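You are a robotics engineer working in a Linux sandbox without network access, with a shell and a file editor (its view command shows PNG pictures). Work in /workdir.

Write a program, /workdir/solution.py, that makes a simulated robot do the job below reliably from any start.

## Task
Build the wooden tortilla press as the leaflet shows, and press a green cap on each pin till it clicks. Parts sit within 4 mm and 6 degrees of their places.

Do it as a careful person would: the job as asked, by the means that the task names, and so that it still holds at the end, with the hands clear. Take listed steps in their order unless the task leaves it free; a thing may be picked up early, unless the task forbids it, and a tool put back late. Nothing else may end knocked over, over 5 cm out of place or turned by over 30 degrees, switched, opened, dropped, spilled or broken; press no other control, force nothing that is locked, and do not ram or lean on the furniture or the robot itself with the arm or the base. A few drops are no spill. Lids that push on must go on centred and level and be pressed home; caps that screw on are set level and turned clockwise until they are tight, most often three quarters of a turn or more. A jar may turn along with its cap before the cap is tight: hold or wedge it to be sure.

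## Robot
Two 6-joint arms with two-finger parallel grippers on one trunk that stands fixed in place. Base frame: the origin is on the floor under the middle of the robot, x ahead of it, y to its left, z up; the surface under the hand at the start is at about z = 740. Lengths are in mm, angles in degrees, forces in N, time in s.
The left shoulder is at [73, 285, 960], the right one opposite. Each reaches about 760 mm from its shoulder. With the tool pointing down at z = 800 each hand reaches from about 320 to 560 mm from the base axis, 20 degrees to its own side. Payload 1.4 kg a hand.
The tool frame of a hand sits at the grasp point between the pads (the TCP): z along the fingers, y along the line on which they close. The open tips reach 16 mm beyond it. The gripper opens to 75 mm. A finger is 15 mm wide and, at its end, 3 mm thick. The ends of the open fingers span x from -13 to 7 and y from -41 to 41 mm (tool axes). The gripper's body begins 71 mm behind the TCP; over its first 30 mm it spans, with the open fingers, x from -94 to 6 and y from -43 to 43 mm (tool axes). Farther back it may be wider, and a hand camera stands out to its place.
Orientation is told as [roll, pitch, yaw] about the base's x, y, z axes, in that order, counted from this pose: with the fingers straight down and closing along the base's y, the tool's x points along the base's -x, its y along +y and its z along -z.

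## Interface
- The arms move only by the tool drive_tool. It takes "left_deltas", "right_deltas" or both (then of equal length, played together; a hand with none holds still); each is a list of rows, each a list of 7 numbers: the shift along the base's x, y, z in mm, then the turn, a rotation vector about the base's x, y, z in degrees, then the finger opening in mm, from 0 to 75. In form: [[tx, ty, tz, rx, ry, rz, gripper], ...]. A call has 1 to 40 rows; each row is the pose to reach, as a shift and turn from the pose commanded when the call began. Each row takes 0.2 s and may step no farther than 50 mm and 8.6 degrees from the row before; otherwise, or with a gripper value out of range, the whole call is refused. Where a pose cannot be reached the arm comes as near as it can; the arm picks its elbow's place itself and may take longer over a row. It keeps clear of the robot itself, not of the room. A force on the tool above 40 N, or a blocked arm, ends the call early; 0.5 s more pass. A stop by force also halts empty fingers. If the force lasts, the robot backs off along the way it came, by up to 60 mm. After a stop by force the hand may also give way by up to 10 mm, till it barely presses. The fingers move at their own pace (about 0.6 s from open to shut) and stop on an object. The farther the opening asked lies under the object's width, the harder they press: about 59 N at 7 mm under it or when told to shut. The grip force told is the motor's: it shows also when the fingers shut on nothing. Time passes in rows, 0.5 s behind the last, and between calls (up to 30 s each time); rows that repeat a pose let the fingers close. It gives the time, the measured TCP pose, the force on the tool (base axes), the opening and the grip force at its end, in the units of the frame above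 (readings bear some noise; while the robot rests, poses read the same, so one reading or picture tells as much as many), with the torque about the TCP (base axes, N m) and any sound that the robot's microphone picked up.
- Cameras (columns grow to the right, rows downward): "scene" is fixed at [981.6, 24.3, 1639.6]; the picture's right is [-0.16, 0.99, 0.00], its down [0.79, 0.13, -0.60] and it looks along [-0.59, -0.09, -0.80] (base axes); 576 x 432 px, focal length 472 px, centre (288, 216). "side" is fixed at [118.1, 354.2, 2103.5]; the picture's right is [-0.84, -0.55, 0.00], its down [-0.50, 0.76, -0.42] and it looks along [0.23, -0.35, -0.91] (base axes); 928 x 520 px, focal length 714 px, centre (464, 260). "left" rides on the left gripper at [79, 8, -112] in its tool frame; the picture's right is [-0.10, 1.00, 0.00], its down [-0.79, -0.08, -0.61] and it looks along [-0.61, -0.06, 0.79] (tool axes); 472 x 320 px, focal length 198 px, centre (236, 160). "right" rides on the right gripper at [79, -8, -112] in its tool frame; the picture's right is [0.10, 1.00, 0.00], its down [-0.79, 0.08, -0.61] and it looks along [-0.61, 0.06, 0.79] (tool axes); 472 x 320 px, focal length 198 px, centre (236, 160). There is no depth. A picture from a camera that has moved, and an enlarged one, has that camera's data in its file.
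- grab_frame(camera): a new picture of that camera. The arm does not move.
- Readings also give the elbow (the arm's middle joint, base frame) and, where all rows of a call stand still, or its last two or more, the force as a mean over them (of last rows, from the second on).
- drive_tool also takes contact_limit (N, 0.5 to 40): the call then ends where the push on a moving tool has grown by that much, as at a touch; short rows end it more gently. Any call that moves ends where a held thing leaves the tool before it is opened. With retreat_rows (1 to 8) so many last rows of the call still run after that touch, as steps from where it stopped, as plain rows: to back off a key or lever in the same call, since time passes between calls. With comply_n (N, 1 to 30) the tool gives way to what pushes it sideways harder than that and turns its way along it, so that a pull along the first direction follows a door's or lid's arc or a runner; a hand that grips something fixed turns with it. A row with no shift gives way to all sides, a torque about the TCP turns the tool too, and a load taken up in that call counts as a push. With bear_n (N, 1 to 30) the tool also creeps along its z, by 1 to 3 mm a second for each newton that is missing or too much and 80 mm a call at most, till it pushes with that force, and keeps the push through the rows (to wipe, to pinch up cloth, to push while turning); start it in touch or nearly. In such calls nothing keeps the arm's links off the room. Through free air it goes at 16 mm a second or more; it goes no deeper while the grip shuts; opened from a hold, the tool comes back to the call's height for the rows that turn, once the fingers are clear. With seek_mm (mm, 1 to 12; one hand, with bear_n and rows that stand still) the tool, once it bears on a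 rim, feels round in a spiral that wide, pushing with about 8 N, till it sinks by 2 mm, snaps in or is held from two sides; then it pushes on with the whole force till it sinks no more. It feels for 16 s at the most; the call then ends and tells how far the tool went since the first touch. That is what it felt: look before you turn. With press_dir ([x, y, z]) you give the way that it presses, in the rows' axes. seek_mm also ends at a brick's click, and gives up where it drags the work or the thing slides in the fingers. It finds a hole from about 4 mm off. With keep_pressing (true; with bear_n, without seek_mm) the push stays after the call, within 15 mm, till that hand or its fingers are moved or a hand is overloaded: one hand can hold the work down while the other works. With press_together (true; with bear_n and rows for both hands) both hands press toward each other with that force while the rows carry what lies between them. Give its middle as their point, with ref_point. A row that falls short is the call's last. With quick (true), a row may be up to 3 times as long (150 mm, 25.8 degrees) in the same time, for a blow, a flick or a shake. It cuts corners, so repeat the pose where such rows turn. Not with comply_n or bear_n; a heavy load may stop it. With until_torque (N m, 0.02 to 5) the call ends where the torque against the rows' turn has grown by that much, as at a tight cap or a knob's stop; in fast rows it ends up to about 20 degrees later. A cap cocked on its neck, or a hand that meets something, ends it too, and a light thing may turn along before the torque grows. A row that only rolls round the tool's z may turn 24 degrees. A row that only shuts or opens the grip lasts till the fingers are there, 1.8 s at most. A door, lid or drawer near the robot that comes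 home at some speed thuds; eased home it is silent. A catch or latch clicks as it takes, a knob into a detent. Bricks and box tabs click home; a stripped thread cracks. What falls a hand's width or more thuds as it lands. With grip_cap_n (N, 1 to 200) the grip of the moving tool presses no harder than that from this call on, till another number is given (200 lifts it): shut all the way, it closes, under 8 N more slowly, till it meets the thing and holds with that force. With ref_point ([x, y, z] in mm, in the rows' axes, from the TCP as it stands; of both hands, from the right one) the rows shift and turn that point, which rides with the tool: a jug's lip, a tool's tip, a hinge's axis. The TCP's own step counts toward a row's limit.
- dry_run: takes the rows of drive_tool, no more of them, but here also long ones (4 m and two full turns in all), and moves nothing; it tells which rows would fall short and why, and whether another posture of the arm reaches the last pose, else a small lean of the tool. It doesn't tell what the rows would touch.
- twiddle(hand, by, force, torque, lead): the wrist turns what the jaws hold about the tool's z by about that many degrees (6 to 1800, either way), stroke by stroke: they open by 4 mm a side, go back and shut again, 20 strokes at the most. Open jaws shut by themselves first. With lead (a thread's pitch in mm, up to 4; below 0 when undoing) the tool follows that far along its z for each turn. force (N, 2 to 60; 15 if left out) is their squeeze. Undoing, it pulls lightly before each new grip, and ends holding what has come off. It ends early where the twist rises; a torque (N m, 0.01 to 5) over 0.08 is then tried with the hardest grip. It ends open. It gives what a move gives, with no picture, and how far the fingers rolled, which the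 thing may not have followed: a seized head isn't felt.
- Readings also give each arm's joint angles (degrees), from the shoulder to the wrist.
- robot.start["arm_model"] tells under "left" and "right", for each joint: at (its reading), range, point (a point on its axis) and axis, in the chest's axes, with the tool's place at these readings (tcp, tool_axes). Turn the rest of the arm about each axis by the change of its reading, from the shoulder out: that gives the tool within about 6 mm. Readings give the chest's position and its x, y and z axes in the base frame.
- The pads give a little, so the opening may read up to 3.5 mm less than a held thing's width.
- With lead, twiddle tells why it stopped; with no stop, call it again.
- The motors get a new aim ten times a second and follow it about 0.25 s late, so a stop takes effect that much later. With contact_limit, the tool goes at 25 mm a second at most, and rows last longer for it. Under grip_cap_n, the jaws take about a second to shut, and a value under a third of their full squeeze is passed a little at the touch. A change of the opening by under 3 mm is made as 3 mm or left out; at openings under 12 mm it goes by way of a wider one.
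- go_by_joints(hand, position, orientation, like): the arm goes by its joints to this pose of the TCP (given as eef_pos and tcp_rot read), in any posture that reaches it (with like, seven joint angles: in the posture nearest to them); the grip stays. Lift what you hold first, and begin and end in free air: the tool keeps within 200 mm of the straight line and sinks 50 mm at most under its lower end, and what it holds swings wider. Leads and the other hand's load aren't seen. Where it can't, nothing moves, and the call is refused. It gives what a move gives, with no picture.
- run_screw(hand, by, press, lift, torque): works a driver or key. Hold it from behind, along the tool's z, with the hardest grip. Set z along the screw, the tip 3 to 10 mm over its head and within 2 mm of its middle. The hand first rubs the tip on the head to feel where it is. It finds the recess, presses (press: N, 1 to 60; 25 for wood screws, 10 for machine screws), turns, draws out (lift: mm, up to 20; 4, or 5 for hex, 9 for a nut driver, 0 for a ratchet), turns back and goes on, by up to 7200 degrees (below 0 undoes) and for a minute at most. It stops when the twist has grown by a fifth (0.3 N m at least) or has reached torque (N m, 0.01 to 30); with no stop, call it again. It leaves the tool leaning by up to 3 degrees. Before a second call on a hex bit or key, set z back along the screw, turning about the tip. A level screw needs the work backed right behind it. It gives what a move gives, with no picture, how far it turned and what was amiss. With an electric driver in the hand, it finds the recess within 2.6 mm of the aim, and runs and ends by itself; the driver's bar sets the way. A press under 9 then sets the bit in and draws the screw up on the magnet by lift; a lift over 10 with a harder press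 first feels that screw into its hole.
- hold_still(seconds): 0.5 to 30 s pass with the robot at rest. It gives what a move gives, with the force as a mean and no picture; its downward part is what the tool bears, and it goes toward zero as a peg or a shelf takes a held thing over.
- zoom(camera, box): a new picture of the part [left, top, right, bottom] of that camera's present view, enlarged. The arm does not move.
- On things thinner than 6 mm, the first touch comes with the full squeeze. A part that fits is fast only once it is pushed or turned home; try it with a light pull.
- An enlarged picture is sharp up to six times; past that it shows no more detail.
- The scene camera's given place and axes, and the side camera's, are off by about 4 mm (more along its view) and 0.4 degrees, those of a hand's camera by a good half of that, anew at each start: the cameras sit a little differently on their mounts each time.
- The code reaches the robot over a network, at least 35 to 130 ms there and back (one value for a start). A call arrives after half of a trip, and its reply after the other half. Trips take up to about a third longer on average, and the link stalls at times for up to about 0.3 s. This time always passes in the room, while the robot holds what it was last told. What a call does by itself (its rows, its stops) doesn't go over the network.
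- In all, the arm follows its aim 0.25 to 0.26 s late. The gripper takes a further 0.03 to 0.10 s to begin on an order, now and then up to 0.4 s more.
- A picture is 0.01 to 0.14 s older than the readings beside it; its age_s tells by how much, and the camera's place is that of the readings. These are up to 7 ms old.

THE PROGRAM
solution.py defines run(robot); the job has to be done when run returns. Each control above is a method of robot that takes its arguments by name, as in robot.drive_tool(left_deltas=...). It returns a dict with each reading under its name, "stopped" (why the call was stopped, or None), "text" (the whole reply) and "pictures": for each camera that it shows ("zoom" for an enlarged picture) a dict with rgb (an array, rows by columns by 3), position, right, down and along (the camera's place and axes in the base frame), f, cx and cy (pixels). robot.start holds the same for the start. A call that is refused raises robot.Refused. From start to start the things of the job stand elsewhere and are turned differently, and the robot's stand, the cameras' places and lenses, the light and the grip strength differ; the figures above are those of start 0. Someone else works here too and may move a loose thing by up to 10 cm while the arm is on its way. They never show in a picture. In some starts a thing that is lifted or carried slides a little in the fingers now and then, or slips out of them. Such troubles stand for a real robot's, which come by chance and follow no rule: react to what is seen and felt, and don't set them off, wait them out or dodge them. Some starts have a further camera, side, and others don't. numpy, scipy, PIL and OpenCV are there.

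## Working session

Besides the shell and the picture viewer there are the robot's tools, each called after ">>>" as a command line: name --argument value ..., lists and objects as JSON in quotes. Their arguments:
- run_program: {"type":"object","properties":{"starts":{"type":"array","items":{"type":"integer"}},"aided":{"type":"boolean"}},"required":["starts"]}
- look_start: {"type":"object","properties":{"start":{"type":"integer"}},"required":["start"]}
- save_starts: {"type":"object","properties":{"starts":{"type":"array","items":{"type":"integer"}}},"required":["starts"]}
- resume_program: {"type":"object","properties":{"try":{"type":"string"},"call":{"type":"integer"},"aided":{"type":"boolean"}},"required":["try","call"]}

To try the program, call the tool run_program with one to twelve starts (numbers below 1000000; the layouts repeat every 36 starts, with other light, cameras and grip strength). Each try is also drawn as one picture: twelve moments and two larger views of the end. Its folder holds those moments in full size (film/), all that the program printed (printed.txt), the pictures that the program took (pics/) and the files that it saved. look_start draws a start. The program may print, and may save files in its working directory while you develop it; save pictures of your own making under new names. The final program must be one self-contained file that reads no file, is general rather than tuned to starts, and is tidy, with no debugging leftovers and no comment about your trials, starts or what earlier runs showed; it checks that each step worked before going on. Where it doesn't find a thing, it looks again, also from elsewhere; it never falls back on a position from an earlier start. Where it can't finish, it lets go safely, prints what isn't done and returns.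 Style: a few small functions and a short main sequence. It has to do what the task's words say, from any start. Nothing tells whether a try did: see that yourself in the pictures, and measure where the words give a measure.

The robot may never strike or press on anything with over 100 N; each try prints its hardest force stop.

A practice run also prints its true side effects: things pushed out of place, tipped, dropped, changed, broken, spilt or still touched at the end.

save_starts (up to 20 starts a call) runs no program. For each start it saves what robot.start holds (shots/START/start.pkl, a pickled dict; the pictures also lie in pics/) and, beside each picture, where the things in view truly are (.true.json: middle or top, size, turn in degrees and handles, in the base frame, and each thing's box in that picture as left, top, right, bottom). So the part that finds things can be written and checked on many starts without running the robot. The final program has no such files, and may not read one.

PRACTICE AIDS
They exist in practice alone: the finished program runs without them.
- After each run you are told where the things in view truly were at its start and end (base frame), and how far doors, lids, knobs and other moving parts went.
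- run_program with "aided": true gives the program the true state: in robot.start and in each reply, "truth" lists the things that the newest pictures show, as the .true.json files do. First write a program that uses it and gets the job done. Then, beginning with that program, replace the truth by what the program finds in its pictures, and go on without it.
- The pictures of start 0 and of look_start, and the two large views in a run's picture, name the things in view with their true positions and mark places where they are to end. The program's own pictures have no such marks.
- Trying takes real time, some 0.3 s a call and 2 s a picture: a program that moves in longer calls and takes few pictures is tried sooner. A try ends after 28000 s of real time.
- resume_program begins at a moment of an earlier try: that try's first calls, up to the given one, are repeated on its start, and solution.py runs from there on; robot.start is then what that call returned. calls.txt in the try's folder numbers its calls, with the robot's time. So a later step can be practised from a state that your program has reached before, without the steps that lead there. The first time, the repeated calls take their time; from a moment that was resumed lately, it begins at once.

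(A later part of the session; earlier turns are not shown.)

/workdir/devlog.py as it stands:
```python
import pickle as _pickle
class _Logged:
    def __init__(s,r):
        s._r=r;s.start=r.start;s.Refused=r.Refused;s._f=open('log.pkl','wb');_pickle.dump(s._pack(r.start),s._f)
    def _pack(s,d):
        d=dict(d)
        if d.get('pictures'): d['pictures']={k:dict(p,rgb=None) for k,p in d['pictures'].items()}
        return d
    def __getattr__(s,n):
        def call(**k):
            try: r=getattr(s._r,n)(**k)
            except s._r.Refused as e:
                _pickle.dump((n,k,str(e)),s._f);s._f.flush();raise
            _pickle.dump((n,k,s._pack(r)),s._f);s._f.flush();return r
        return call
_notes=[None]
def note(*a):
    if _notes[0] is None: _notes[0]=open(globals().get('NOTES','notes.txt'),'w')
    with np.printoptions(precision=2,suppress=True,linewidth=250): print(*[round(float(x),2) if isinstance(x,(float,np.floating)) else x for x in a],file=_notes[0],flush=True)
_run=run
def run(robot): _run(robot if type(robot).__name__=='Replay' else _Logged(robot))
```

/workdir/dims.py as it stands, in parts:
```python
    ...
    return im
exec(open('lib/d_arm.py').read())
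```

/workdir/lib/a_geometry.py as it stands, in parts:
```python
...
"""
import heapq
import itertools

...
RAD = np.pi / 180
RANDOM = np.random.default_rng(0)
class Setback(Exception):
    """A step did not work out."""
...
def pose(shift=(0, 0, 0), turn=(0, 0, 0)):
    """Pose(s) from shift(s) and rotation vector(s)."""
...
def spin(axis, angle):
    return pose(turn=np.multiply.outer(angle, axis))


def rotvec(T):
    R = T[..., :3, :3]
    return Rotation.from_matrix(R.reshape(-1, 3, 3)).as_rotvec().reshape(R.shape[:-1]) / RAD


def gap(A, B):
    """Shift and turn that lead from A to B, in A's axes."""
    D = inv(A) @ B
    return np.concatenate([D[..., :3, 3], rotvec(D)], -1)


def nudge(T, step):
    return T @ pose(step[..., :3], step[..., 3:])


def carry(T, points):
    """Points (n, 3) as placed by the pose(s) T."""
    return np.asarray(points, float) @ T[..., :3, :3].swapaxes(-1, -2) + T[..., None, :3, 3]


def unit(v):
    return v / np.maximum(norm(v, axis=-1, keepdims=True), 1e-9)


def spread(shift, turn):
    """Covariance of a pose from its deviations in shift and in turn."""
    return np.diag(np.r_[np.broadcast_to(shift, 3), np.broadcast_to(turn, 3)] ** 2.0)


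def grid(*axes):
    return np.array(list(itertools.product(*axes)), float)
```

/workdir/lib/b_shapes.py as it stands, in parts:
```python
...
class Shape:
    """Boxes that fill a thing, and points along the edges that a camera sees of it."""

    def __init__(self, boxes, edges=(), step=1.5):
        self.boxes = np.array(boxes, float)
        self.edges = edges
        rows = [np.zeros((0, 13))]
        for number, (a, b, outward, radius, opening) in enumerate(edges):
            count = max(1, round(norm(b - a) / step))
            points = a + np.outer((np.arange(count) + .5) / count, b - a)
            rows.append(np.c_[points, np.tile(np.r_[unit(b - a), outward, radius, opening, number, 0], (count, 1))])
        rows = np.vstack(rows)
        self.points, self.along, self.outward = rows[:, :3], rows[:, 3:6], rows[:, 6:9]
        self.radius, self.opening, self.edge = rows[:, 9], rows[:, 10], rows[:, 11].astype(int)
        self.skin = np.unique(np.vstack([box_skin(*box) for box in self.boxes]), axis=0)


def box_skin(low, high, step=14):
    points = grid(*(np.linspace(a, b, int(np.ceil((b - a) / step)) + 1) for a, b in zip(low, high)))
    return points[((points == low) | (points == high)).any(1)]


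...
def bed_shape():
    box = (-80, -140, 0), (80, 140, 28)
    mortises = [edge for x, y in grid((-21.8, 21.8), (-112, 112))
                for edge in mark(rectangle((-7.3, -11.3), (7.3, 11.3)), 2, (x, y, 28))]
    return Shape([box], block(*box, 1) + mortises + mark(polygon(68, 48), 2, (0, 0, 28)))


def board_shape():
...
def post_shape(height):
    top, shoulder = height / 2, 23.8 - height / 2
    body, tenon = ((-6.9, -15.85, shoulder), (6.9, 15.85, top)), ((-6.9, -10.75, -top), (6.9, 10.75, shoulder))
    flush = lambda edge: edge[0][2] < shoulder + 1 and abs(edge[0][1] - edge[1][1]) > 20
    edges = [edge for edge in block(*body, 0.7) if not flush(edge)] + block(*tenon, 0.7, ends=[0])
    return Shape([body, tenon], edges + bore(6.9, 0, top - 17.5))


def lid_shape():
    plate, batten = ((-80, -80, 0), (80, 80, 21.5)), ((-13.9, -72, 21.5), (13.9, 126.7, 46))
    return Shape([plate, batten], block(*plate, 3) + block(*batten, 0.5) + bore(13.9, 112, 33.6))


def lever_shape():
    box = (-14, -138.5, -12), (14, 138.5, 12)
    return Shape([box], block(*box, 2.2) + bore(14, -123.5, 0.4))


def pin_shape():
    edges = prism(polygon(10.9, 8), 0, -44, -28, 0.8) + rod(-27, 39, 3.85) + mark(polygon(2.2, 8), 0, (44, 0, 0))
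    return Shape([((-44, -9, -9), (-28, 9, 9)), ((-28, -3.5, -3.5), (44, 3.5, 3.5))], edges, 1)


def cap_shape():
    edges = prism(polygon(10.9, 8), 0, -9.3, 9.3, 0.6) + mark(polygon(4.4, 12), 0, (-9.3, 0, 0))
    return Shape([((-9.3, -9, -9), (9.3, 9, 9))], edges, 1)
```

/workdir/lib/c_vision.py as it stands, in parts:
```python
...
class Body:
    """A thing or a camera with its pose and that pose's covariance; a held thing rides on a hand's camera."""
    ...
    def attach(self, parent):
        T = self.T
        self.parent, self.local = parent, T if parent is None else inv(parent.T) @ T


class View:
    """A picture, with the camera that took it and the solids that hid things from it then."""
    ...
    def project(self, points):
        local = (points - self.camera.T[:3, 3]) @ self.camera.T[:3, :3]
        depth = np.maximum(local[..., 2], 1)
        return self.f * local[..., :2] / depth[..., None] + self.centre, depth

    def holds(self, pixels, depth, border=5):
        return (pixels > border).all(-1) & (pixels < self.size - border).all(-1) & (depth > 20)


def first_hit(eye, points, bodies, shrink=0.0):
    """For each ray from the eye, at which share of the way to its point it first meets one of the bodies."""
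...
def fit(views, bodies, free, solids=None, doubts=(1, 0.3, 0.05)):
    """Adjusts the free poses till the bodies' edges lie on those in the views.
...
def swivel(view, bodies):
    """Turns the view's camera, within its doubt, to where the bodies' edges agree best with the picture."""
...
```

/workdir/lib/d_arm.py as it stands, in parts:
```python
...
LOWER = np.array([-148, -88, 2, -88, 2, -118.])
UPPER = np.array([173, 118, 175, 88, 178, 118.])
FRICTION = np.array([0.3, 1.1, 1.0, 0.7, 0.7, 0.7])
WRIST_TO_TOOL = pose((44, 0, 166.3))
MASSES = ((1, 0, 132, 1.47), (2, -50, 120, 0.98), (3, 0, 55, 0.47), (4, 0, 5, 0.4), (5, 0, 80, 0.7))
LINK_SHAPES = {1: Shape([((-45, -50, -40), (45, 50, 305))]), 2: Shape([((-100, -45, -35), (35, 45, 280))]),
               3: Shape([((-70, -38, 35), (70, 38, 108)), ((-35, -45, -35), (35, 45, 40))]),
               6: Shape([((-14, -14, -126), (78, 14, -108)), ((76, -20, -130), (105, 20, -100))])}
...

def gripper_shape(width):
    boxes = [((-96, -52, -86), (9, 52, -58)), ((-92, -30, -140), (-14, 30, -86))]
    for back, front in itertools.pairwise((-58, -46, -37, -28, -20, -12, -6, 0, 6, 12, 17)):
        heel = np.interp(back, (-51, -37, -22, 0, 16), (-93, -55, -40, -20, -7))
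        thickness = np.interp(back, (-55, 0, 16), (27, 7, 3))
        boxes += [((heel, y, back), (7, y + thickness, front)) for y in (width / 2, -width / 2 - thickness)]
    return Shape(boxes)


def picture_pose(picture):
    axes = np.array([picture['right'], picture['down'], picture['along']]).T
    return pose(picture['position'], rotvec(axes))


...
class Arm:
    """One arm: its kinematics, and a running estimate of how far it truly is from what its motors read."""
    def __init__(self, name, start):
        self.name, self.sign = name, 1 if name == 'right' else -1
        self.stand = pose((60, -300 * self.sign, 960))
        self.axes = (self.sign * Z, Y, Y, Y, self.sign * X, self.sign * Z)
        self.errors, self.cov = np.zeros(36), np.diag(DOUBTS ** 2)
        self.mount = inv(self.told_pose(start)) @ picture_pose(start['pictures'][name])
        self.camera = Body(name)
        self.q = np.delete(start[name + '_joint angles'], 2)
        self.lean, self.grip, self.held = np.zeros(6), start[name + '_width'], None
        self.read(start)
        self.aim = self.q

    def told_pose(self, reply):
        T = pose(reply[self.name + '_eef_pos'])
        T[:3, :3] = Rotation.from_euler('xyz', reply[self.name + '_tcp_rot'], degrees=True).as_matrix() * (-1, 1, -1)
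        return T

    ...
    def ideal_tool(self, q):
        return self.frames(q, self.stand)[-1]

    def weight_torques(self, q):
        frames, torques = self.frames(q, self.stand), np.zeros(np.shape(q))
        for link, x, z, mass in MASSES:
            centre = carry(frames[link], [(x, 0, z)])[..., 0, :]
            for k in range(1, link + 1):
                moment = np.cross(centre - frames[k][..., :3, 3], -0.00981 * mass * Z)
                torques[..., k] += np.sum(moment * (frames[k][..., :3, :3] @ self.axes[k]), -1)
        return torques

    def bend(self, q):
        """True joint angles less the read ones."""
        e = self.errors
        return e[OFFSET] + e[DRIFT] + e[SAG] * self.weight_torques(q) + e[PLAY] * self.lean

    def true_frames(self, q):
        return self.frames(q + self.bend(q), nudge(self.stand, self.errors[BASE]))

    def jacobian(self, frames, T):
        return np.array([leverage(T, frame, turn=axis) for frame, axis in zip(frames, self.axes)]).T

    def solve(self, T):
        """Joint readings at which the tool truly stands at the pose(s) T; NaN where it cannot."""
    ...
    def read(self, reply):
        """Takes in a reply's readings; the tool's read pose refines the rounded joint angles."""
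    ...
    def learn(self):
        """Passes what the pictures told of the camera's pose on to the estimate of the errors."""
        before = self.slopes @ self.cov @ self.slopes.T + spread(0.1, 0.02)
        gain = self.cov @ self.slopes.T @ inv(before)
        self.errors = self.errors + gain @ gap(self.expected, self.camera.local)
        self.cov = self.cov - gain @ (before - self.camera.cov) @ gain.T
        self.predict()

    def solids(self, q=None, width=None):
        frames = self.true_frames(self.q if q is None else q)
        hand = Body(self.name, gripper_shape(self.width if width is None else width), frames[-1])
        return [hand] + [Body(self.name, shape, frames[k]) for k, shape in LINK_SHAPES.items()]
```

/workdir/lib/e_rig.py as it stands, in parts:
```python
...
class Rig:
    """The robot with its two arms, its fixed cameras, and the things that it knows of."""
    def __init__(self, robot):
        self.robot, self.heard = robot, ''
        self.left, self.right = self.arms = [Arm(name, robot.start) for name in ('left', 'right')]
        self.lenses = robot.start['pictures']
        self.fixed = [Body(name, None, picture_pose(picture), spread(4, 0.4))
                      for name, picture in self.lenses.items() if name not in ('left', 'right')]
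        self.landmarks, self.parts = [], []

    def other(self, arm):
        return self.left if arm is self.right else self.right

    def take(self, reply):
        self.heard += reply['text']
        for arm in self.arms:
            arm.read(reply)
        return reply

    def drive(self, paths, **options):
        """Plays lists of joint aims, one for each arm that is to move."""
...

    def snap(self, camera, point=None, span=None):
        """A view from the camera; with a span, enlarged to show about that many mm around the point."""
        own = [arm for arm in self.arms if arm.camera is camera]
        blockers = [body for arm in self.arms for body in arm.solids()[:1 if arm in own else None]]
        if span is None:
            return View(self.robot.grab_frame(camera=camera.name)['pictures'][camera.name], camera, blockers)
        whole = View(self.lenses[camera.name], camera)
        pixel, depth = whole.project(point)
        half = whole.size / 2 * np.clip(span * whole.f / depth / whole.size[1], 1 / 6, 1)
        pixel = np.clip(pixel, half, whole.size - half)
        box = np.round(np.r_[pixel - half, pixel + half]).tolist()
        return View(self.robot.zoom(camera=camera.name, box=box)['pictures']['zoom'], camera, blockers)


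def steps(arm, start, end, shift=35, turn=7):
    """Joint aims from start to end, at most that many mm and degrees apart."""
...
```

```bash
cd /workdir && python3 - <<'EOF'
s=open('lib/d_arm.py').read()
i=s.index("    def weight_torques(self, q):");j=s.index("    def bend(self, q):")
s=s[:i]+s[j:]
s=s.replace("self.weight_torques(","weight_torques(")
s=s.replace("MASSES = ((1, 0, 132, 1.47), (2, -50, 120, 0.98), (3, 0, 55, 0.47), (4, 0, 5, 0.4), (5, 0, 80, 0.7))\n","")
s=s.replace("FRICTION = np.array([0.3, 1.1, 1.0, 0.7, 0.7, 0.7])","FRICTION = np.array([0.25, 1.1, 0.75, 0.65, 0.55, 0.55])  # degrees by which a joint trails its aim\nSTIFFNESS = np.array([80, 80, 80, 10, 10, 10]) * 1000 * RAD  # N mm for each degree")
s=s.replace('''def picture_pose(picture):''','''def weight_torques(q):
    """Roughly what the arm's own weight asks of each joint, in N m."""
    upper, fore, hand = np.moveaxis(np.cumsum(q[..., 1:4], -1) * RAD, -1, 0)
    side = (q[..., 4] - 90) * RAD
    wrist = (1.07 + 0.55 * np.cos(side)) * np.sin(hand)
    elbow = wrist + 4.9 * np.sin(fore) - 1.4 * np.cos(fore)
    return np.stack([0 * side, elbow + 8.5 * np.sin(upper), elbow, wrist, 0.55 * np.cos(hand) * np.sin(side), 0 * side], -1)


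def picture_pose(picture):''')
s=s.replace("def gripper_shape(width):","@functools.cache\ndef gripper_shape(width):")
i=s.index("    def solids(self")
s=s[:i]+'''    def solids(self, q=None, width=None):
        """The gripper and the links, at one posture or at many."""
        frames = self.true_frames(self.q if q is None else q)
        hand = Body(self.name, gripper_shape(round(self.width if width is None else width)), frames[-1])
        return [hand] + [Body(self.name, shape, frames[k]) for k, shape in LINK_SHAPES.items()]

    def give(self, q, force, tip):
        """How far beyond q the soft joints must aim to push with a force at the tip, and to bear the load."""
        frames = self.true_frames(q)
        loads = [(force, frames[-1] @ tip)]
        if self.held:
            loads.append((self.held.weight * Z, frames[-1] @ self.grasp()))
        torques = sum(np.stack([np.sum(np.cross(T[..., :3, 3] - frame[..., :3, 3], push) * (frame[..., :3, :3] @ axis), -1)
                                for frame, axis in zip(frames, self.axes)], -1) for push, T in loads)
        return torques / STIFFNESS

    def grasp(self):
        """The held part's pose in the tool's frame."""
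        return inv(self.tool) @ self.held.T


'''
s=s.replace("Shape([((-45, -50, -40), (45, 50, 305))])","Shape([((-45, -50, -40), (45, 50, 305))], pitch=40)").replace("Shape([((-100, -45, -35), (35, 45, 280))])","Shape([((-100, -45, -35), (35, 45, 280))], pitch=40)").replace("((-35, -45, -35), (35, 45, 40))])","((-35, -45, -35), (35, 45, 40))], pitch=25)")
open('lib/d_arm.py','w').write(s)
s=open('lib/b_shapes.py').read()
s=s.replace("def __init__(self, boxes, edges=(), step=1.5):","def __init__(self, boxes, edges=(), step=1.5, pitch=14):").replace("box_skin(*box)","box_skin(*box, pitch)").replace("def box_skin(low, high, step=14):","def box_skin(low, high, pitch):").replace("(b - a) / step)) + 1) for a, b in zip(low","(b - a) / pitch)) + 1) for a, b in zip(low")
s=s.replace("        self.edges = edges\n","").replace("np.zeros((0, 13))","np.zeros((0, 12))").replace("opening, number, 0]","opening, number]")
open('lib/b_shapes.py','w').write(s)
s=open('lib/a_geometry.py').read()
s=s.replace("import heapq\n","import functools\n")
s=s.replace('''def unit(v):''','''def moved(T, shift):
    return pose(shift) @ T


def between(A, B, count):
    """Poses on the straight way from A to B, without A."""
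    return nudge(A, np.outer(np.arange(1, count + 1) / count, gap(A, B)))


def unit(v):''')
open('lib/a_geometry.py','w').write(s)
EOF
cat > lib/b2_parts.py <<'EOF'
# ---------------------------------------------------------------- the parts

class Part(Body):
    """A loose part, with the ways to grip it, the ways it can rest, and its weight in N."""

    def __init__(self, name, shape, grips, rests, weight):
        super().__init__(name, shape)
        self.grips, self.widths, self.tilts = map(np.array, zip(*grips))
        self.rests = np.array([moved(T, -carry(T, shape.skin)[:, 2].min() * Z) for T in pose(turn=rests)])
        self.weight, self.seat = weight, None


def grips(closing, width, points, tilts, depths):
    """Tool poses in a part's frame that come down on it; a positive tilt leans the hand toward its camera."""
    found = []
    for sign, point, tilt, depth in itertools.product((1, -1), points, tilts, depths):
        upright = pose(point, rotvec(np.array([np.cross(sign * closing, -Z), sign * closing, -Z]).T))
        found.append((upright @ spin(Y, -tilt) @ pose((3, 0, -depth)), width, tilt))
    return found


def make_post(name, height):
    ways = [grip for closing, width in ((X, 14), (Y, 32)) for grip in
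            grips(closing, width, [(0, 0, height / 2 - 14)], range(-60, 61, 10), [3])
            + grips(closing, width, [(0, 0, height / 2 - 22)], [*range(-135, -40, 15), *range(45, 136, 15)], [10])]
    return Part(name, post_shape(height), ways, [0 * X, 90 * X, 90 * Y, 180 * X], height / 350)


def make_lid():
    return Part('lid', lid_shape(), grips(X, 28, [(0, 4, 34)], range(-30, 41, 10), [6]), [0 * X], 4.0)


def make_lever():
    ways = grips(X, 28, [(0, y, 1) for y in (-30, 0, 30)], range(-30, 46, 15), [6])
    return Part('lever', lever_shape(), ways, [0 * X, 90 * Y], 1.3)


def make_pin():
    return Part('pin', pin_shape(), grips(Y, 20, [(-38, 0, 0)], range(-10, 51, 10), [7]), [0 * X], 0.35)


def make_cap():
    return Part('cap', cap_shape(), grips(Y, 20, [(x, 0, 0) for x in (3, 7)], range(-10, 31, 10), [8]), [0 * X], 0.1)


EOF
cat > lib/f_motion.py <<'EOF'
# ---------------------------------------------------------------- moving

PARKED = np.array([-25, -10, 100, 70, 90, 0.])
STILL, HERE = np.zeros(3), np.eye(4)


def clearance(movers, obstacles, most=30.0):
    """The least distance between the movers, at each of their many poses, and the obstacles."""
    least = np.full(len(movers[0].local), most)
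    for mover in movers:
        skin = mover.shape.skin
        middle, half = (skin.max(0) + skin.min(0)) / 2, np.ptp(skin, axis=0) / 2
        for body in obstacles:
            local = inv(body.T) @ mover.local
            centres, extents = carry(local, [middle])[:, 0], np.abs(local[:, :3, :3]) @ half
            for low, high in body.shape.boxes:
                near = np.maximum(low - centres - extents, centres - extents - high).max(1) < least
                if near.any():
                    points = np.float32(local[near, :3, :3]) @ np.float32(skin.T) + np.float32(local[near, :3, 3:])
                    apart = np.maximum(np.float32(low)[:, None] - points, points - np.float32(high)[:, None])
                    least[near] = np.minimum(least[near], apart.max(1).min(1))
    return least


def strain(q):
    """How near postures are to the joints' limits and to a stretched elbow; infinite if too near."""
    room = np.nan_to_num(np.minimum(q - LOWER - (0, 0, 20, 0, 0, 0), UPPER - q))
    return np.where(room.min(-1) > 6, np.exp(np.minimum(6 - room, 0) / 10).sum(-1), np.inf)


def room_along(rig, arm, postures):
    movers = arm.solids(postures, max(arm.width, arm.grip))
    if arm.held:
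        movers.append(Body('load', arm.held.shape, movers[0].local @ arm.grasp()))
    return clearance(movers, rig.obstacles(arm))


def route(rig, arm, goal):
    """Joint aims that take the arm to the goal, well clear of everything."""
    ends = np.array([arm.q, goal])
    end_room, end_places = room_along(rig, arm, ends), arm.ideal_tool(ends)[:, :3, 3]
    for attempt in range(80):
        vias = ends + attempt ** 0.5 * (RANDOM.normal(0, 2, (2, 6)) * (attempt > 3) + (0, -7, 0, 5, 0, 0))
        stops = [arm.q, *vias[:2 * (attempt > 0)], goal]
        if np.isinf(strain(vias)).any() and attempt:
            continue
        path = np.array([q for a, b in itertools.pairwise(stops) for q in steps(arm, a, b, 15, 4)])
        away = norm(arm.ideal_tool(path)[:, None, :3, 3] - end_places, axis=-1)
        if (room_along(rig, arm, path) >= np.minimum((end_room - 3 + 0.15 * away).min(1), 25 - attempt / 6)).all():
            return [q for a, b in itertools.pairwise(stops) for q in steps(arm, a, b)]
    raise Setback(f'no free way for the {arm.name} arm')


def travel(rig, arm, goal):
    """Goes round all obstacles to a posture, and eases into it."""
    if np.isnan(goal).any():
        raise Setback(f'out of the {arm.name} arm\'s reach')
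    path = np.array([arm.q, *route(rig, arm, goal)])
    last = np.linspace(path[-2], goal, 11)[[5, 8, 9, 10]]
    play(rig, arm, np.vstack([path[1:-1], last]))


def aims_for(arm, postures, force=STILL, tip=HERE):
    """Aims that make the joints pass through the postures in spite of friction and load."""
    ahead = postures[np.minimum(np.arange(len(postures)) + 1, len(postures) - 1)]
    behind = np.vstack([arm.q, arm.q, postures])[:len(postures)]
    drag = np.clip((ahead - behind) / 0.12, -1, 1) * FRICTION
    return np.clip(postures + drag + arm.give(postures, force, tip), LOWER + 3, UPPER - 3)


def play(rig, arm, postures, force=STILL, tip=HERE):
    if np.isnan(postures).any():
        raise Setback(f'out of the {arm.name} arm\'s reach')
    return rig.drive({arm: aims_for(arm, postures, force, tip)})


def glide(rig, arm, target, tip=HERE, force=STILL, pace=5.0):
    """Moves the tip (a frame riding on the tool) straight to the target, by about pace mm a row."""
    start = arm.tool @ tip
    way = gap(start, target)
    count = int(max(norm(way[:3]), 3 * norm(way[3:])) / pace) + 2
    shares = np.r_[0.02, np.arange(1, count) / (count - 0.6), 1]
    return play(rig, arm, arm.solve(nudge(start, np.outer(shares, way)) @ inv(tip)), force, tip)


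def settle(rig, arm, target, tip=HERE, within=(1, 1, 1), tries=6):
    """Creeps up on the target till the tip is within the bounds; the fine wrist joints make up for the sticky big ones."""
    weights = np.r_[1 / np.array(within), 1, 1, 1]
    for _ in range(tries):
        here = arm.tool @ tip
        miss = gap(here, target)
        if np.abs(miss * weights).max() < 1:
            return True
        slopes = arm.jacobian(arm.true_frames(arm.q), here) * weights[:, None]
        for used in ([3, 4, 5], [0, 3, 4, 5], [0, 2, 3, 4, 5], [0, 1, 3, 4, 5], range(6)):
            change = np.zeros(6)
            change[used] = np.linalg.lstsq(slopes[:, used], miss * weights, rcond=None)[0]
            if np.abs(miss * weights - slopes @ change).max() < 0.7:
                break
        load, way = arm.give(arm.q, STILL, tip), np.sign(change)
        lag = way * np.maximum(0.7 * FRICTION, way * (arm.aim - load - arm.q))
        aim = np.where(np.abs(change) > 0.06, arm.q + load + lag + change, arm.aim)
        rig.drive({arm: np.linspace(arm.aim, np.clip(aim, LOWER + 3, UPPER - 3), 4)[1:]})
    return np.abs(gap(arm.tool @ tip, target) * weights).max() < 1


def set_grip(rig, arm, opening, rows=4):
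    arm.grip = float(opening)
    rig.drive({arm: [arm.aim] * rows})


EOF
python3 - <<'EOF'
s=open('lib/e_rig.py').read()
s=s.replace("self.landmarks, self.parts = [], []","self.landmarks, self.parts, self.furniture = [], [], []")
s=s.replace('''    def take(self, reply):''','''    def placed(self):
        return [part for part in self.parts if part.local is not None]

    def obstacles(self, arm, but=None):
        things = [part for part in self.placed() if part is not arm.held and part is not but]
        return self.furniture + self.landmarks + things + self.other(arm).solids()

    def take(self, reply):''')
open('lib/e_rig.py','w').write(s)
EOF
cat > lib/g_look.py <<'EOF'
# ---------------------------------------------------------------- looking

def agreement(found, bodies, views=None):
    """The share of the bodies' expected edges that the pictures bear out, and their number."""
    scores = np.array([score for (view, body), score in found.items()
                       if body in bodies and (views is None or view in views)] + [(0, 1e-3)])
    return np.average(scores[:, 0], weights=scores[:, 1]), scores[:, 1].sum()


def take_bearings(rig, camera, views):
    """Places a camera whose pose is still doubtful by the bed and the board."""
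    start, doubt = camera.local, camera.cov
    swivel(views[0], rig.landmarks)
    camera.cov = spread(np.sqrt(np.diag(doubt)[:3]), 1)
    fit(views[:1], rig.landmarks, [camera])
    camera.cov = spread(3, 0.5)
    share, count = agreement(fit(views, rig.landmarks, [camera], doubts=(0.5, 0.1)), rig.landmarks)
    if share > 0.55 and count > 100:
        camera.cov = inv(inv(camera.cov) + inv(doubt))
        return True
    camera.local, camera.cov = start, doubt
    return False


def observe(rig, views, parts=()):
    """Fits the cameras and the given parts to the views; returns the agreement for each view and body."""
    cameras = list(dict.fromkeys([view.camera for view in views] + [part.parent for part in parts if part.parent]))
    solids = rig.landmarks + rig.placed()
    found = fit(views, rig.landmarks + list(parts), cameras + list(parts), solids)
    for arm in rig.arms:
        if arm.camera in cameras:
            arm.learn()
    for camera in rig.fixed:
        if camera in cameras:
            camera.cov = camera.cov + spread(0.1, 0.01)
    return found


def sight(rig, camera, points):
    """The share of the points that the camera can see now."""
    view = View(rig.lenses[camera.name], camera)
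    solids = rig.landmarks + rig.placed() + rig.furniture + rig.blockers(camera)
    return np.mean(view.holds(*view.project(points)) & (first_hit(camera.T[:3, 3], points, solids, 1) > 0.97))


def inspect(rig, arm, parts, point, span, helpers=True):
    """Measures the parts closely, with the arm's camera and with the fixed ones that see the point."""
    views = [rig.snap(arm.camera), rig.snap(arm.camera, point, span)]
    for camera in rig.fixed if helpers else ():
        if sight(rig, camera, point + grid(*[(-20, 20)] * 2, (10, 30))) > 0.4:
            views.append(rig.snap(camera, point, span))
    return observe(rig, views, parts)


EOF
python3 - <<'EOF'
s=open('lib/e_rig.py').read()
s=s.replace('''        own = [arm for arm in self.arms if arm.camera is camera]
        blockers = [body for arm in self.arms for body in arm.solids()[:1 if arm in own else None]]
''','''        blockers = self.blockers(camera)
''').replace('''    def snap(self''','''    def blockers(self, camera):
        return [body for arm in self.arms for body in arm.solids()[:1 if arm.camera is camera else None]]

    def snap(self''')
open('lib/e_rig.py','w').write(s)
EOF
cat > build.sh <<'EOF'
#!/bin/bash
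# usage: build.sh [extra files...]  -> solution.py
cd /workdir
cat lib/a_geometry.py lib/b_shapes.py lib/c_vision.py lib/b2_parts.py lib/d_arm.py lib/e_rig.py lib/f_motion.py lib/g_look.py $(ls lib/[h-y]_*.py 2>/dev/null) "$@" > solution.py
python3 -m py_compile solution.py && wc -l solution.py
EOF
chmod +x build.sh
cat > xcommon.py <<'EOF'
def truth(robot,name): return [t for t in robot.start['truth'] if name in t['name']]
def down(p,turn=(0,0,0)): return pose(p,turn)@spin(Y,180)
def extra(r): return [l for l in r['text'].split('\n') if not l.startswith(('left_','right_','chest','time')) and 'joints allow' not in l]
def sd(b): return np.sqrt(np.diag(b.cov))
def setup0(robot):
    rig=Rig(robot);B=rig.bed=pose((542,-95,752))
    rig.landmarks=[Body('bed',bed_shape(),B),Body('board',board_shape(),B)]
    rig.furniture=[Body('table',Shape([((-250,-900,-100),(500,450,-12)),((140,-300,-12),(400,300,260))],pitch=1000),B)]
    def add(p,c,yaw): p.local=pose(c,(0,0,yaw));p.cov=spread((.5,.5,.1),(.1,.1,.5));rig.parts.append(p);return p
    add(make_post('short',74.6),(322.9,-274.3,789.4),-80);add(make_post('short',74.6),(625.1,-337.1,789.4),4)
    add(make_post('tall',99.8),(381,-235.2,802),6.2);add(make_post('tall',99.8),(625.1,-265.1,802),0)
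    add(make_lid(),(567.8,233.2,752),94.75);add(make_lever(),(386.9,-23.5,764),0)
    for y in(-305,-375): add(make_pin(),(485,y,762),0)
    for y in(-305,-375): add(make_cap(),(386,y,762),0)
    for a in rig.arms: a.grip=75.
    return rig
def calibrate(rig):
    rig.drive({x:steps(x,x.aim,PARKED) for x in rig.arms})
    for c in rig.fixed:
        v=[rig.snap(c,rig.bed[:3,3]+(-60,0,0),700),rig.snap(c,rig.bed[:3,3],330)];note(c.name,take_bearings(rig,c,v),sd(c))
    for a in rig.arms:
        for p,t in (((-170,-120*a.sign,200),(0,-10,-20*a.sign)),((-120,-70*a.sign,150),(10*a.sign,-25,30*a.sign)),((-200,-150*a.sign,130),(-15*a.sign,-15,60*a.sign))):
            p=np.array(p)+rig.bed[:3,3]+(0,120*(a.sign<0),0);q=a.solve(down(p,t))
            if np.isinf(strain(q)): note('skip');continue
            travel(rig,a,q);v=[rig.snap(a.camera)]
            if sd(a.camera)[3:].max()>.8: ok=take_bearings(rig,a.camera,v);a.learn()
            else: ok=agreement(observe(rig,v),rig.landmarks)
            note(a.name,ok,sd(a.camera))
        travel(rig,a,PARKED)
def take(rig,a,part,k):
    G=part.grips[k];a.grip=part.widths[k]+18.
    travel(rig,a,a.solve(part.T@G@pose((0,0,-45))));part.cov=spread((2,2,.2),(.2,.2,2));T0=part.T
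    f=inspect(rig,a,[part],part.T[:3,3],110);note('pre',gap(T0,part.T),sd(part),agreement(f,[part]),agreement(f,rig.landmarks))
    glide(rig,a,part.T@G);note(' arrive',gap(a.tool,part.T@G));ok=settle(rig,a,part.T@G,within=(1.5,1,1.5));note(' settled',ok,gap(a.tool,part.T@G))
    set_grip(rig,a,0,5);note(' width',a.width)
    g=gap(G,inv(part.T)@a.tool);g[[1,3,5]]=0;part.local=a.tool@inv(nudge(G,g));part.attach(a.camera);a.held=part;part.cov=spread(1.5,1.5)
    glide(rig,a,moved(a.tool,(0,0,40))@pose((0,0,-10)),pace=8);L=part.local
    f=inspect(rig,a,[part],part.T[:3,3],110);note(' held',gap(L,part.local),sd(part),agreement(f,[part]),gap(G,inv(a.grasp())))
def choose(rig,a,part,goals,ok):
    best=(np.inf,)
    for k in np.flatnonzero(ok):
        for g in goals:
            T=np.array([part.T,moved(part.T,40*Z),g,moved(g,55*Z)])@part.grips[k];q=a.solve(T);c=strain(q).sum()+abs(part.tilts[k]-15)/60+part.widths[k]/30
            if c<best[0] and clearance(a.solids(q,part.widths[k]+18),rig.obstacles(a,part)).min()>1.5: best=(c,k,g)
    note('choose',best[:2],part.tilts[best[1]],part.widths[best[1]]);return best[1:]
EOF
cat > xc.py <<'EOF'
def run(robot):
    rig=setup0(robot);calibrate(rig);a=rig.right
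    for n,(part,x) in enumerate(((rig.parts[3],21.8),(rig.parts[2],-21.8))):
        H=99.8;goal=rig.bed@pose((x,-112,4.2+H/2));k,goal=choose(rig,a,part,[goal,goal@spin(Z,180)],(part.tilts>=0)&(part.tilts<45))
        take(rig,a,part,k)
        foot=pose((0,0,-H/2))@pose(turn=rotvec(inv(goal)));mouth=rig.bed@pose((x,-112,28))
        travel(rig,a,a.solve(moved(mouth,30*Z)@inv(foot)@inv(a.grasp())))
        def look(tag):
            part.cov=part.cov+spread(.3,.3);L=part.local;f=inspect(rig,a,[part],mouth[:3,3]+20*Z,100);note(tag,'foot',gap(mouth,part.T@foot),'shift in hand',gap(L,part.local),agreement(f,[part])[0],agreement(f,rig.landmarks)[0])
        look('hover')
        if n==0:
            T=moved(mouth,(1.5,-1.5,4));glide(rig,a,T,a.grasp()@foot);note(settle(rig,a,T,a.grasp()@foot));look('above')
            r=rig.take(robot.drive_tool(right_deltas=[[0,0,0,0,0,0,0]]*3,bear_n=8,seek_mm=6,press_dir=[0,0,-1]));note(extra(r),r['time'],r['right_force']);look('seek')
            a.aim=a.q+a.give(a.q,np.array(r['right_force'])*-1,HERE)
            set_grip(rig,a,30);part.attach(None);a.held=None;look('free')
            glide(rig,a,a.tool@pose((0,0,-50)));look('away');r=rig.take(robot.go_by_joints(hand='right',position=(np.array(r['right_eef_pos'])+(-40,0,80)).tolist(),orientation=r['right_tcp_rot']));note(extra(r),r['right_force']);a.aim=a.q
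        else:
            s=np.array([1,1]);corner=pose((*(s*(7,10.8)),0));tilt=pose(turn=(-7*s[1],9*s[0],0));tip=lambda:a.grasp()@foot@corner
            T=mouth@corner@pose((-2*s[0],-2*s[1],3))@tilt;glide(rig,a,T,tip());note(settle(rig,a,T,tip(),within=(1,1,1.5)),gap(T,a.tool@tip()));look('above')
            def st(tag,r): note(tag,gap(mouth@corner,a.tool@tip()),r['right_force'])
            st('down',glide(rig,a,moved(T,-5*Z),tip(),np.array([0,0,-2.]),pace=2))
            st('bias',glide(rig,a,mouth@corner@pose((0,0,-3))@tilt,tip(),np.array([2.5*s[0],2.5*s[1],-3.]),pace=1));look('bias')
            st('upright',glide(rig,a,mouth@corner@pose((0,0,-6)),tip(),np.array([1*s[0],1*s[1],-4.]),pace=3));look('up')
            for z in(-14,-22,-24): st('deep',glide(rig,a,mouth@corner@pose((0,0,z)),tip(),np.array([0,0,-4.]),pace=3))
            look('deep');glide(rig,a,a.tool);set_grip(rig,a,28);part.attach(None);a.held=None;look('free')
            glide(rig,a,a.tool@pose((0,0,-50)));look('away')
EOF
./build.sh xcommon.py xc.py devlog.py; cat > dry.py <<'EOF'
# kinematic stand-in for catching plain bugs before a real run
import sys,pickle,numpy as np,time
src=open('solution.py').read();G={'NOTES':'/tmp/notes.txt'};exec(compile(src,'solution.py','exec'),G);globals().update({k:G[k] for k in('pose','rotvec','Arm','inv','Rotation')})
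class Replay:
    class Refused(Exception): pass
    def __init__(s,n):
        s.start=pickle.load(open(f'shots/{n}/start.pkl','rb'));s.A={h:Arm(h,s.start) for h in('left','right')};s.C={h:a.ideal_tool(a.q) for h,a in s.A.items()};s.w=dict(left=75,right=75);s.n=0;s.rows=0
    def reply(s):
        r=dict(s.start,text='',pictures={})
        for h,a in s.A.items():
            C=s.C[h];r[h+'_eef_pos']=C[:3,3];r[h+'_tcp_rot']=Rotation.from_matrix(C[:3,:3]*(-1,1,-1)).as_euler('xyz',degrees=True);r[h+'_joint angles']=np.insert(a.solve(C),2,0);r[h+'_width']=s.w[h]
        return r
    def drive_tool(s,**k):
        s.n+=1
        for h in s.A:
            if h+'_deltas' in k:
                D=np.array(k[h+'_deltas'],float);P=pose(D[:,:3],D[:,3:6]);P0=np.concatenate([[np.eye(4)],P[:-1]]);s.rows+=len(D)
                assert np.linalg.norm(P[:,:3,3]-P0[:,:3,3],axis=1).max()<50 and np.linalg.norm(rotvec(P@inv(P0)),axis=1).max()<8.6,'row too long'
                d=D[-1];C=s.C[h];s.C[h]=pose(C[:3,3]+d[:3])@pose(turn=d[3:6])@pose(turn=rotvec(C));s.w[h]=d[6] or 14
        return s.reply()
    def go_by_joints(s,**k): return s.reply()
    def grab_frame(s,camera): p=s.start['pictures'][camera];return dict(pictures={camera:dict(p,rgb=p['rgb']*0)})
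    def zoom(s,camera,box): p=s.start['pictures'][camera];return dict(pictures={'zoom':dict(p,rgb=p['rgb']*0)})
r=Replay(int(sys.argv[1]));t=time.time();G['run'](r);print(r.n,'calls',r.rows,'rows',round(time.time()-t,1),'s')
EOF
python3 dry.py 0 2>&1 | tail -8; cut -c1-200 /tmp/notes.txt | head -40
```

```text
896 solution.py
57 calls 396 rows 4.1 s
scene False [4.  4.  4.  0.4 0.4 0.4]
side False [4.  4.  4.  0.4 0.4 0.4]
left False [11.35 11.01 13.97  3.59  3.26  3.45]
left False [11.69 13.1  13.07  3.96  3.22  3.17]
left False [11.74  9.18 11.79  3.5   3.59  3.04]
right False [10.88 10.24 13.44  3.69  3.22  3.32]
right False [11.71 12.24 12.85  3.81  3.19  3.29]
right False [12.25  9.03 11.43  3.4   3.63  3.05]
choose (np.float64(1.4888876541494414), np.int64(63)) 30 32
pre [0. 0. 0. 0. 0. 0.] [2.  2.  0.2 0.2 0.2 2. ] (np.float64(0.0), np.float64(185.001)) (np.float64(0.0), np.float64(1276.001))
 arrive [ 0.76  0.8  -6.46  0.14  0.29  0.13]
 settled False [-1.97  0.95 -1.56  0.32  0.24  0.23]
 width 14
 held [ 0. -0.  0. -0. -0. -0.] [1.5 1.5 1.5 1.5 1.5 1.5] (np.float64(0.0), np.float64(140.001)) [ 1.96 -0.    1.57  0.   -0.24  0.  ]
hover foot [ 3.08  1.28 37.66  0.07 -1.38 -0.51] shift in hand [ 0. -0.  0. -0. -0. -0.] 0.0 0.0
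False
above foot [ 1.76 -2.    2.21  0.09  0.19  0.33] shift in hand [ 0. -0.  0. -0. -0. -0.] 0.0 0.0
[''] 0.0 [-0.1, 0.1, -0.7]
seek foot [ 1.76 -2.    2.21  0.09  0.19  0.33] shift in hand [ 0. -0.  0. -0. -0. -0.] 0.0 0.0
free foot [ 1.76 -2.    2.21  0.09  0.19  0.33] shift in hand [ 0. -0.  0.  0. -0. -0.] 0.0 0.0
away foot [ 1.76 -2.    2.21  0.09  0.19  0.33] shift in hand [ 0. -0.  0.  0. -0. -0.] 0.0 0.0
[''] [-0.1, 0.1, -0.7]
choose (np.float64(1.2462187820847002), np.int64(62)) 20 32
pre [0. 0. 0. 0. 0. 0.] [2.  2.  0.2 0.2 0.2 2. ] (np.float64(0.0), np.float64(221.001)) (np.float64(0.0), np.float64(2378.001))
 arrive [-2.91  1.19 -5.62 -0.37 -0.63 -0.23]
 settled False [-0.94  1.76 -3.7  -0.46 -0.12 -0.54]
 width 14
 held [-0. -0. -0.  0.  0.  0.] [1.5 1.5 1.5 1.5 1.5 1.5] (np.float64(0.0), np.float64(163.001)) [ 0.96  0.    3.68  0.    0.12 -0.  ]
hover foot [-0.57 -0.69 25.81 -0.27  0.7  -0.6 ] shift in hand [-0. -0. -0.  0.  0.  0.] 0.0 0.0
False [ 0.34  0.27 -1.93 -0.41  0.38 -0.32]
above foot [-1.82 -1.77  3.55 -7.44  9.36 -0.31] shift in hand [-0. -0. -0.  0.  0.  0.] 0.0 0.0
down [-2.79 -1.41 -2.42 -6.4   8.99  0.43] [-0.1, 0.1, -0.7]
bias [ 25.55  26.97 -11.58  -3.24   4.99  -0.23] [-0.1, 0.1, -0.7]
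bias foot [ 25.56  27.03 -10.36  -3.24   4.99  -0.23] shift in hand [-0. -0. -0.  0.  0.  0.] 0.0 0.0
upright [  0.11   6.66 -10.1    1.44  -0.26   0.73] [-0.1, 0.1, -0.7]
up foot [  0.24   6.58 -10.41   1.44  -0.26   0.73] shift in hand [-0. -0. -0.  0.  0.  0.] 0.0 0.0
deep [-17.84  -6.47 -34.54  -1.37   3.91  -0.53] [-0.1, 0.1, -0.7]
deep [-13.92  -1.49 -30.7   -0.16   2.12   0.44] [-0.1, 0.1, -0.7]
deep [ -7.07  -3.57 -35.17  -0.79   1.69  -0.4 ] [-0.1, 0.1, -0.7]
deep foot [ -7.13  -3.52 -34.81  -0.79   1.69  -0.4 ] shift in hand [-0. -0. -0.  0.  0.  0.] 0.0 0.0
```

```bash
cd /workdir && ls && ls runs && wc -l lib/*.py *.py && cat build.sh
```

```text
__pycache__
an1.py
an2.py
an3.py
an4.py
an5.py
an6.py
build.sh
cal0.pkl
cal1.pkl
cal2.pkl
cal4.pkl
cal_test.py
cams0.pkl
devlog.py
dimfit.py
dims.py
dry.py
grip.py
kin0.py
lib
logtools.py
lst.py
m.png
m1.png
mont.py
pics
rect.py
runs
shots
showlog.py
solution.py
src
start0
t1.py
t2.py
t3.py
t4.py
t5.py
vis0.py
xa.py
xb.py
xc.py
xcommon.py
001_start0
004_start0
005_start0
006_start0
006_start1
006_start2
006_start4
007_start0
008_start0
009_start0
010_start0
011_start0
012_start0
    80 lib/a_geometry.py
    45 lib/b2_parts.py
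   112 lib/b_shapes.py
   179 lib/c_vision.py
   156 lib/d_arm.py
    67 lib/e_rig.py
   111 lib/f_motion.py
    54 lib/g_look.py
    22 an1.py
    23 an2.py
    30 an3.py
    21 an4.py
    17 an5.py
    12 an6.py
    23 cal_test.py
    21 devlog.py
    66 dimfit.py
    45 dims.py
    24 dry.py
     8 grip.py
    19 kin0.py
    26 logtools.py
    10 lst.py
    16 mont.py
    31 rect.py
    12 showlog.py
   896 solution.py
    29 t1.py
    25 t2.py
    26 t3.py
    40 t4.py
    21 t5.py
   125 vis0.py
    48 xa.py
    15 xb.py
    26 xc.py
    45 xcommon.py
  2526 total
#!/bin/bash
# usage: build.sh [extra files...]  -> solution.py
cd /workdir
cat lib/a_geometry.py lib/b_shapes.py lib/c_vision.py lib/b2_parts.py lib/d_arm.py lib/e_rig.py lib/f_motion.py lib/g_look.py $(ls lib/[h-y]_*.py 2>/dev/null) "$@" > solution.py
python3 -m py_compile solution.py && wc -l solution.py
```

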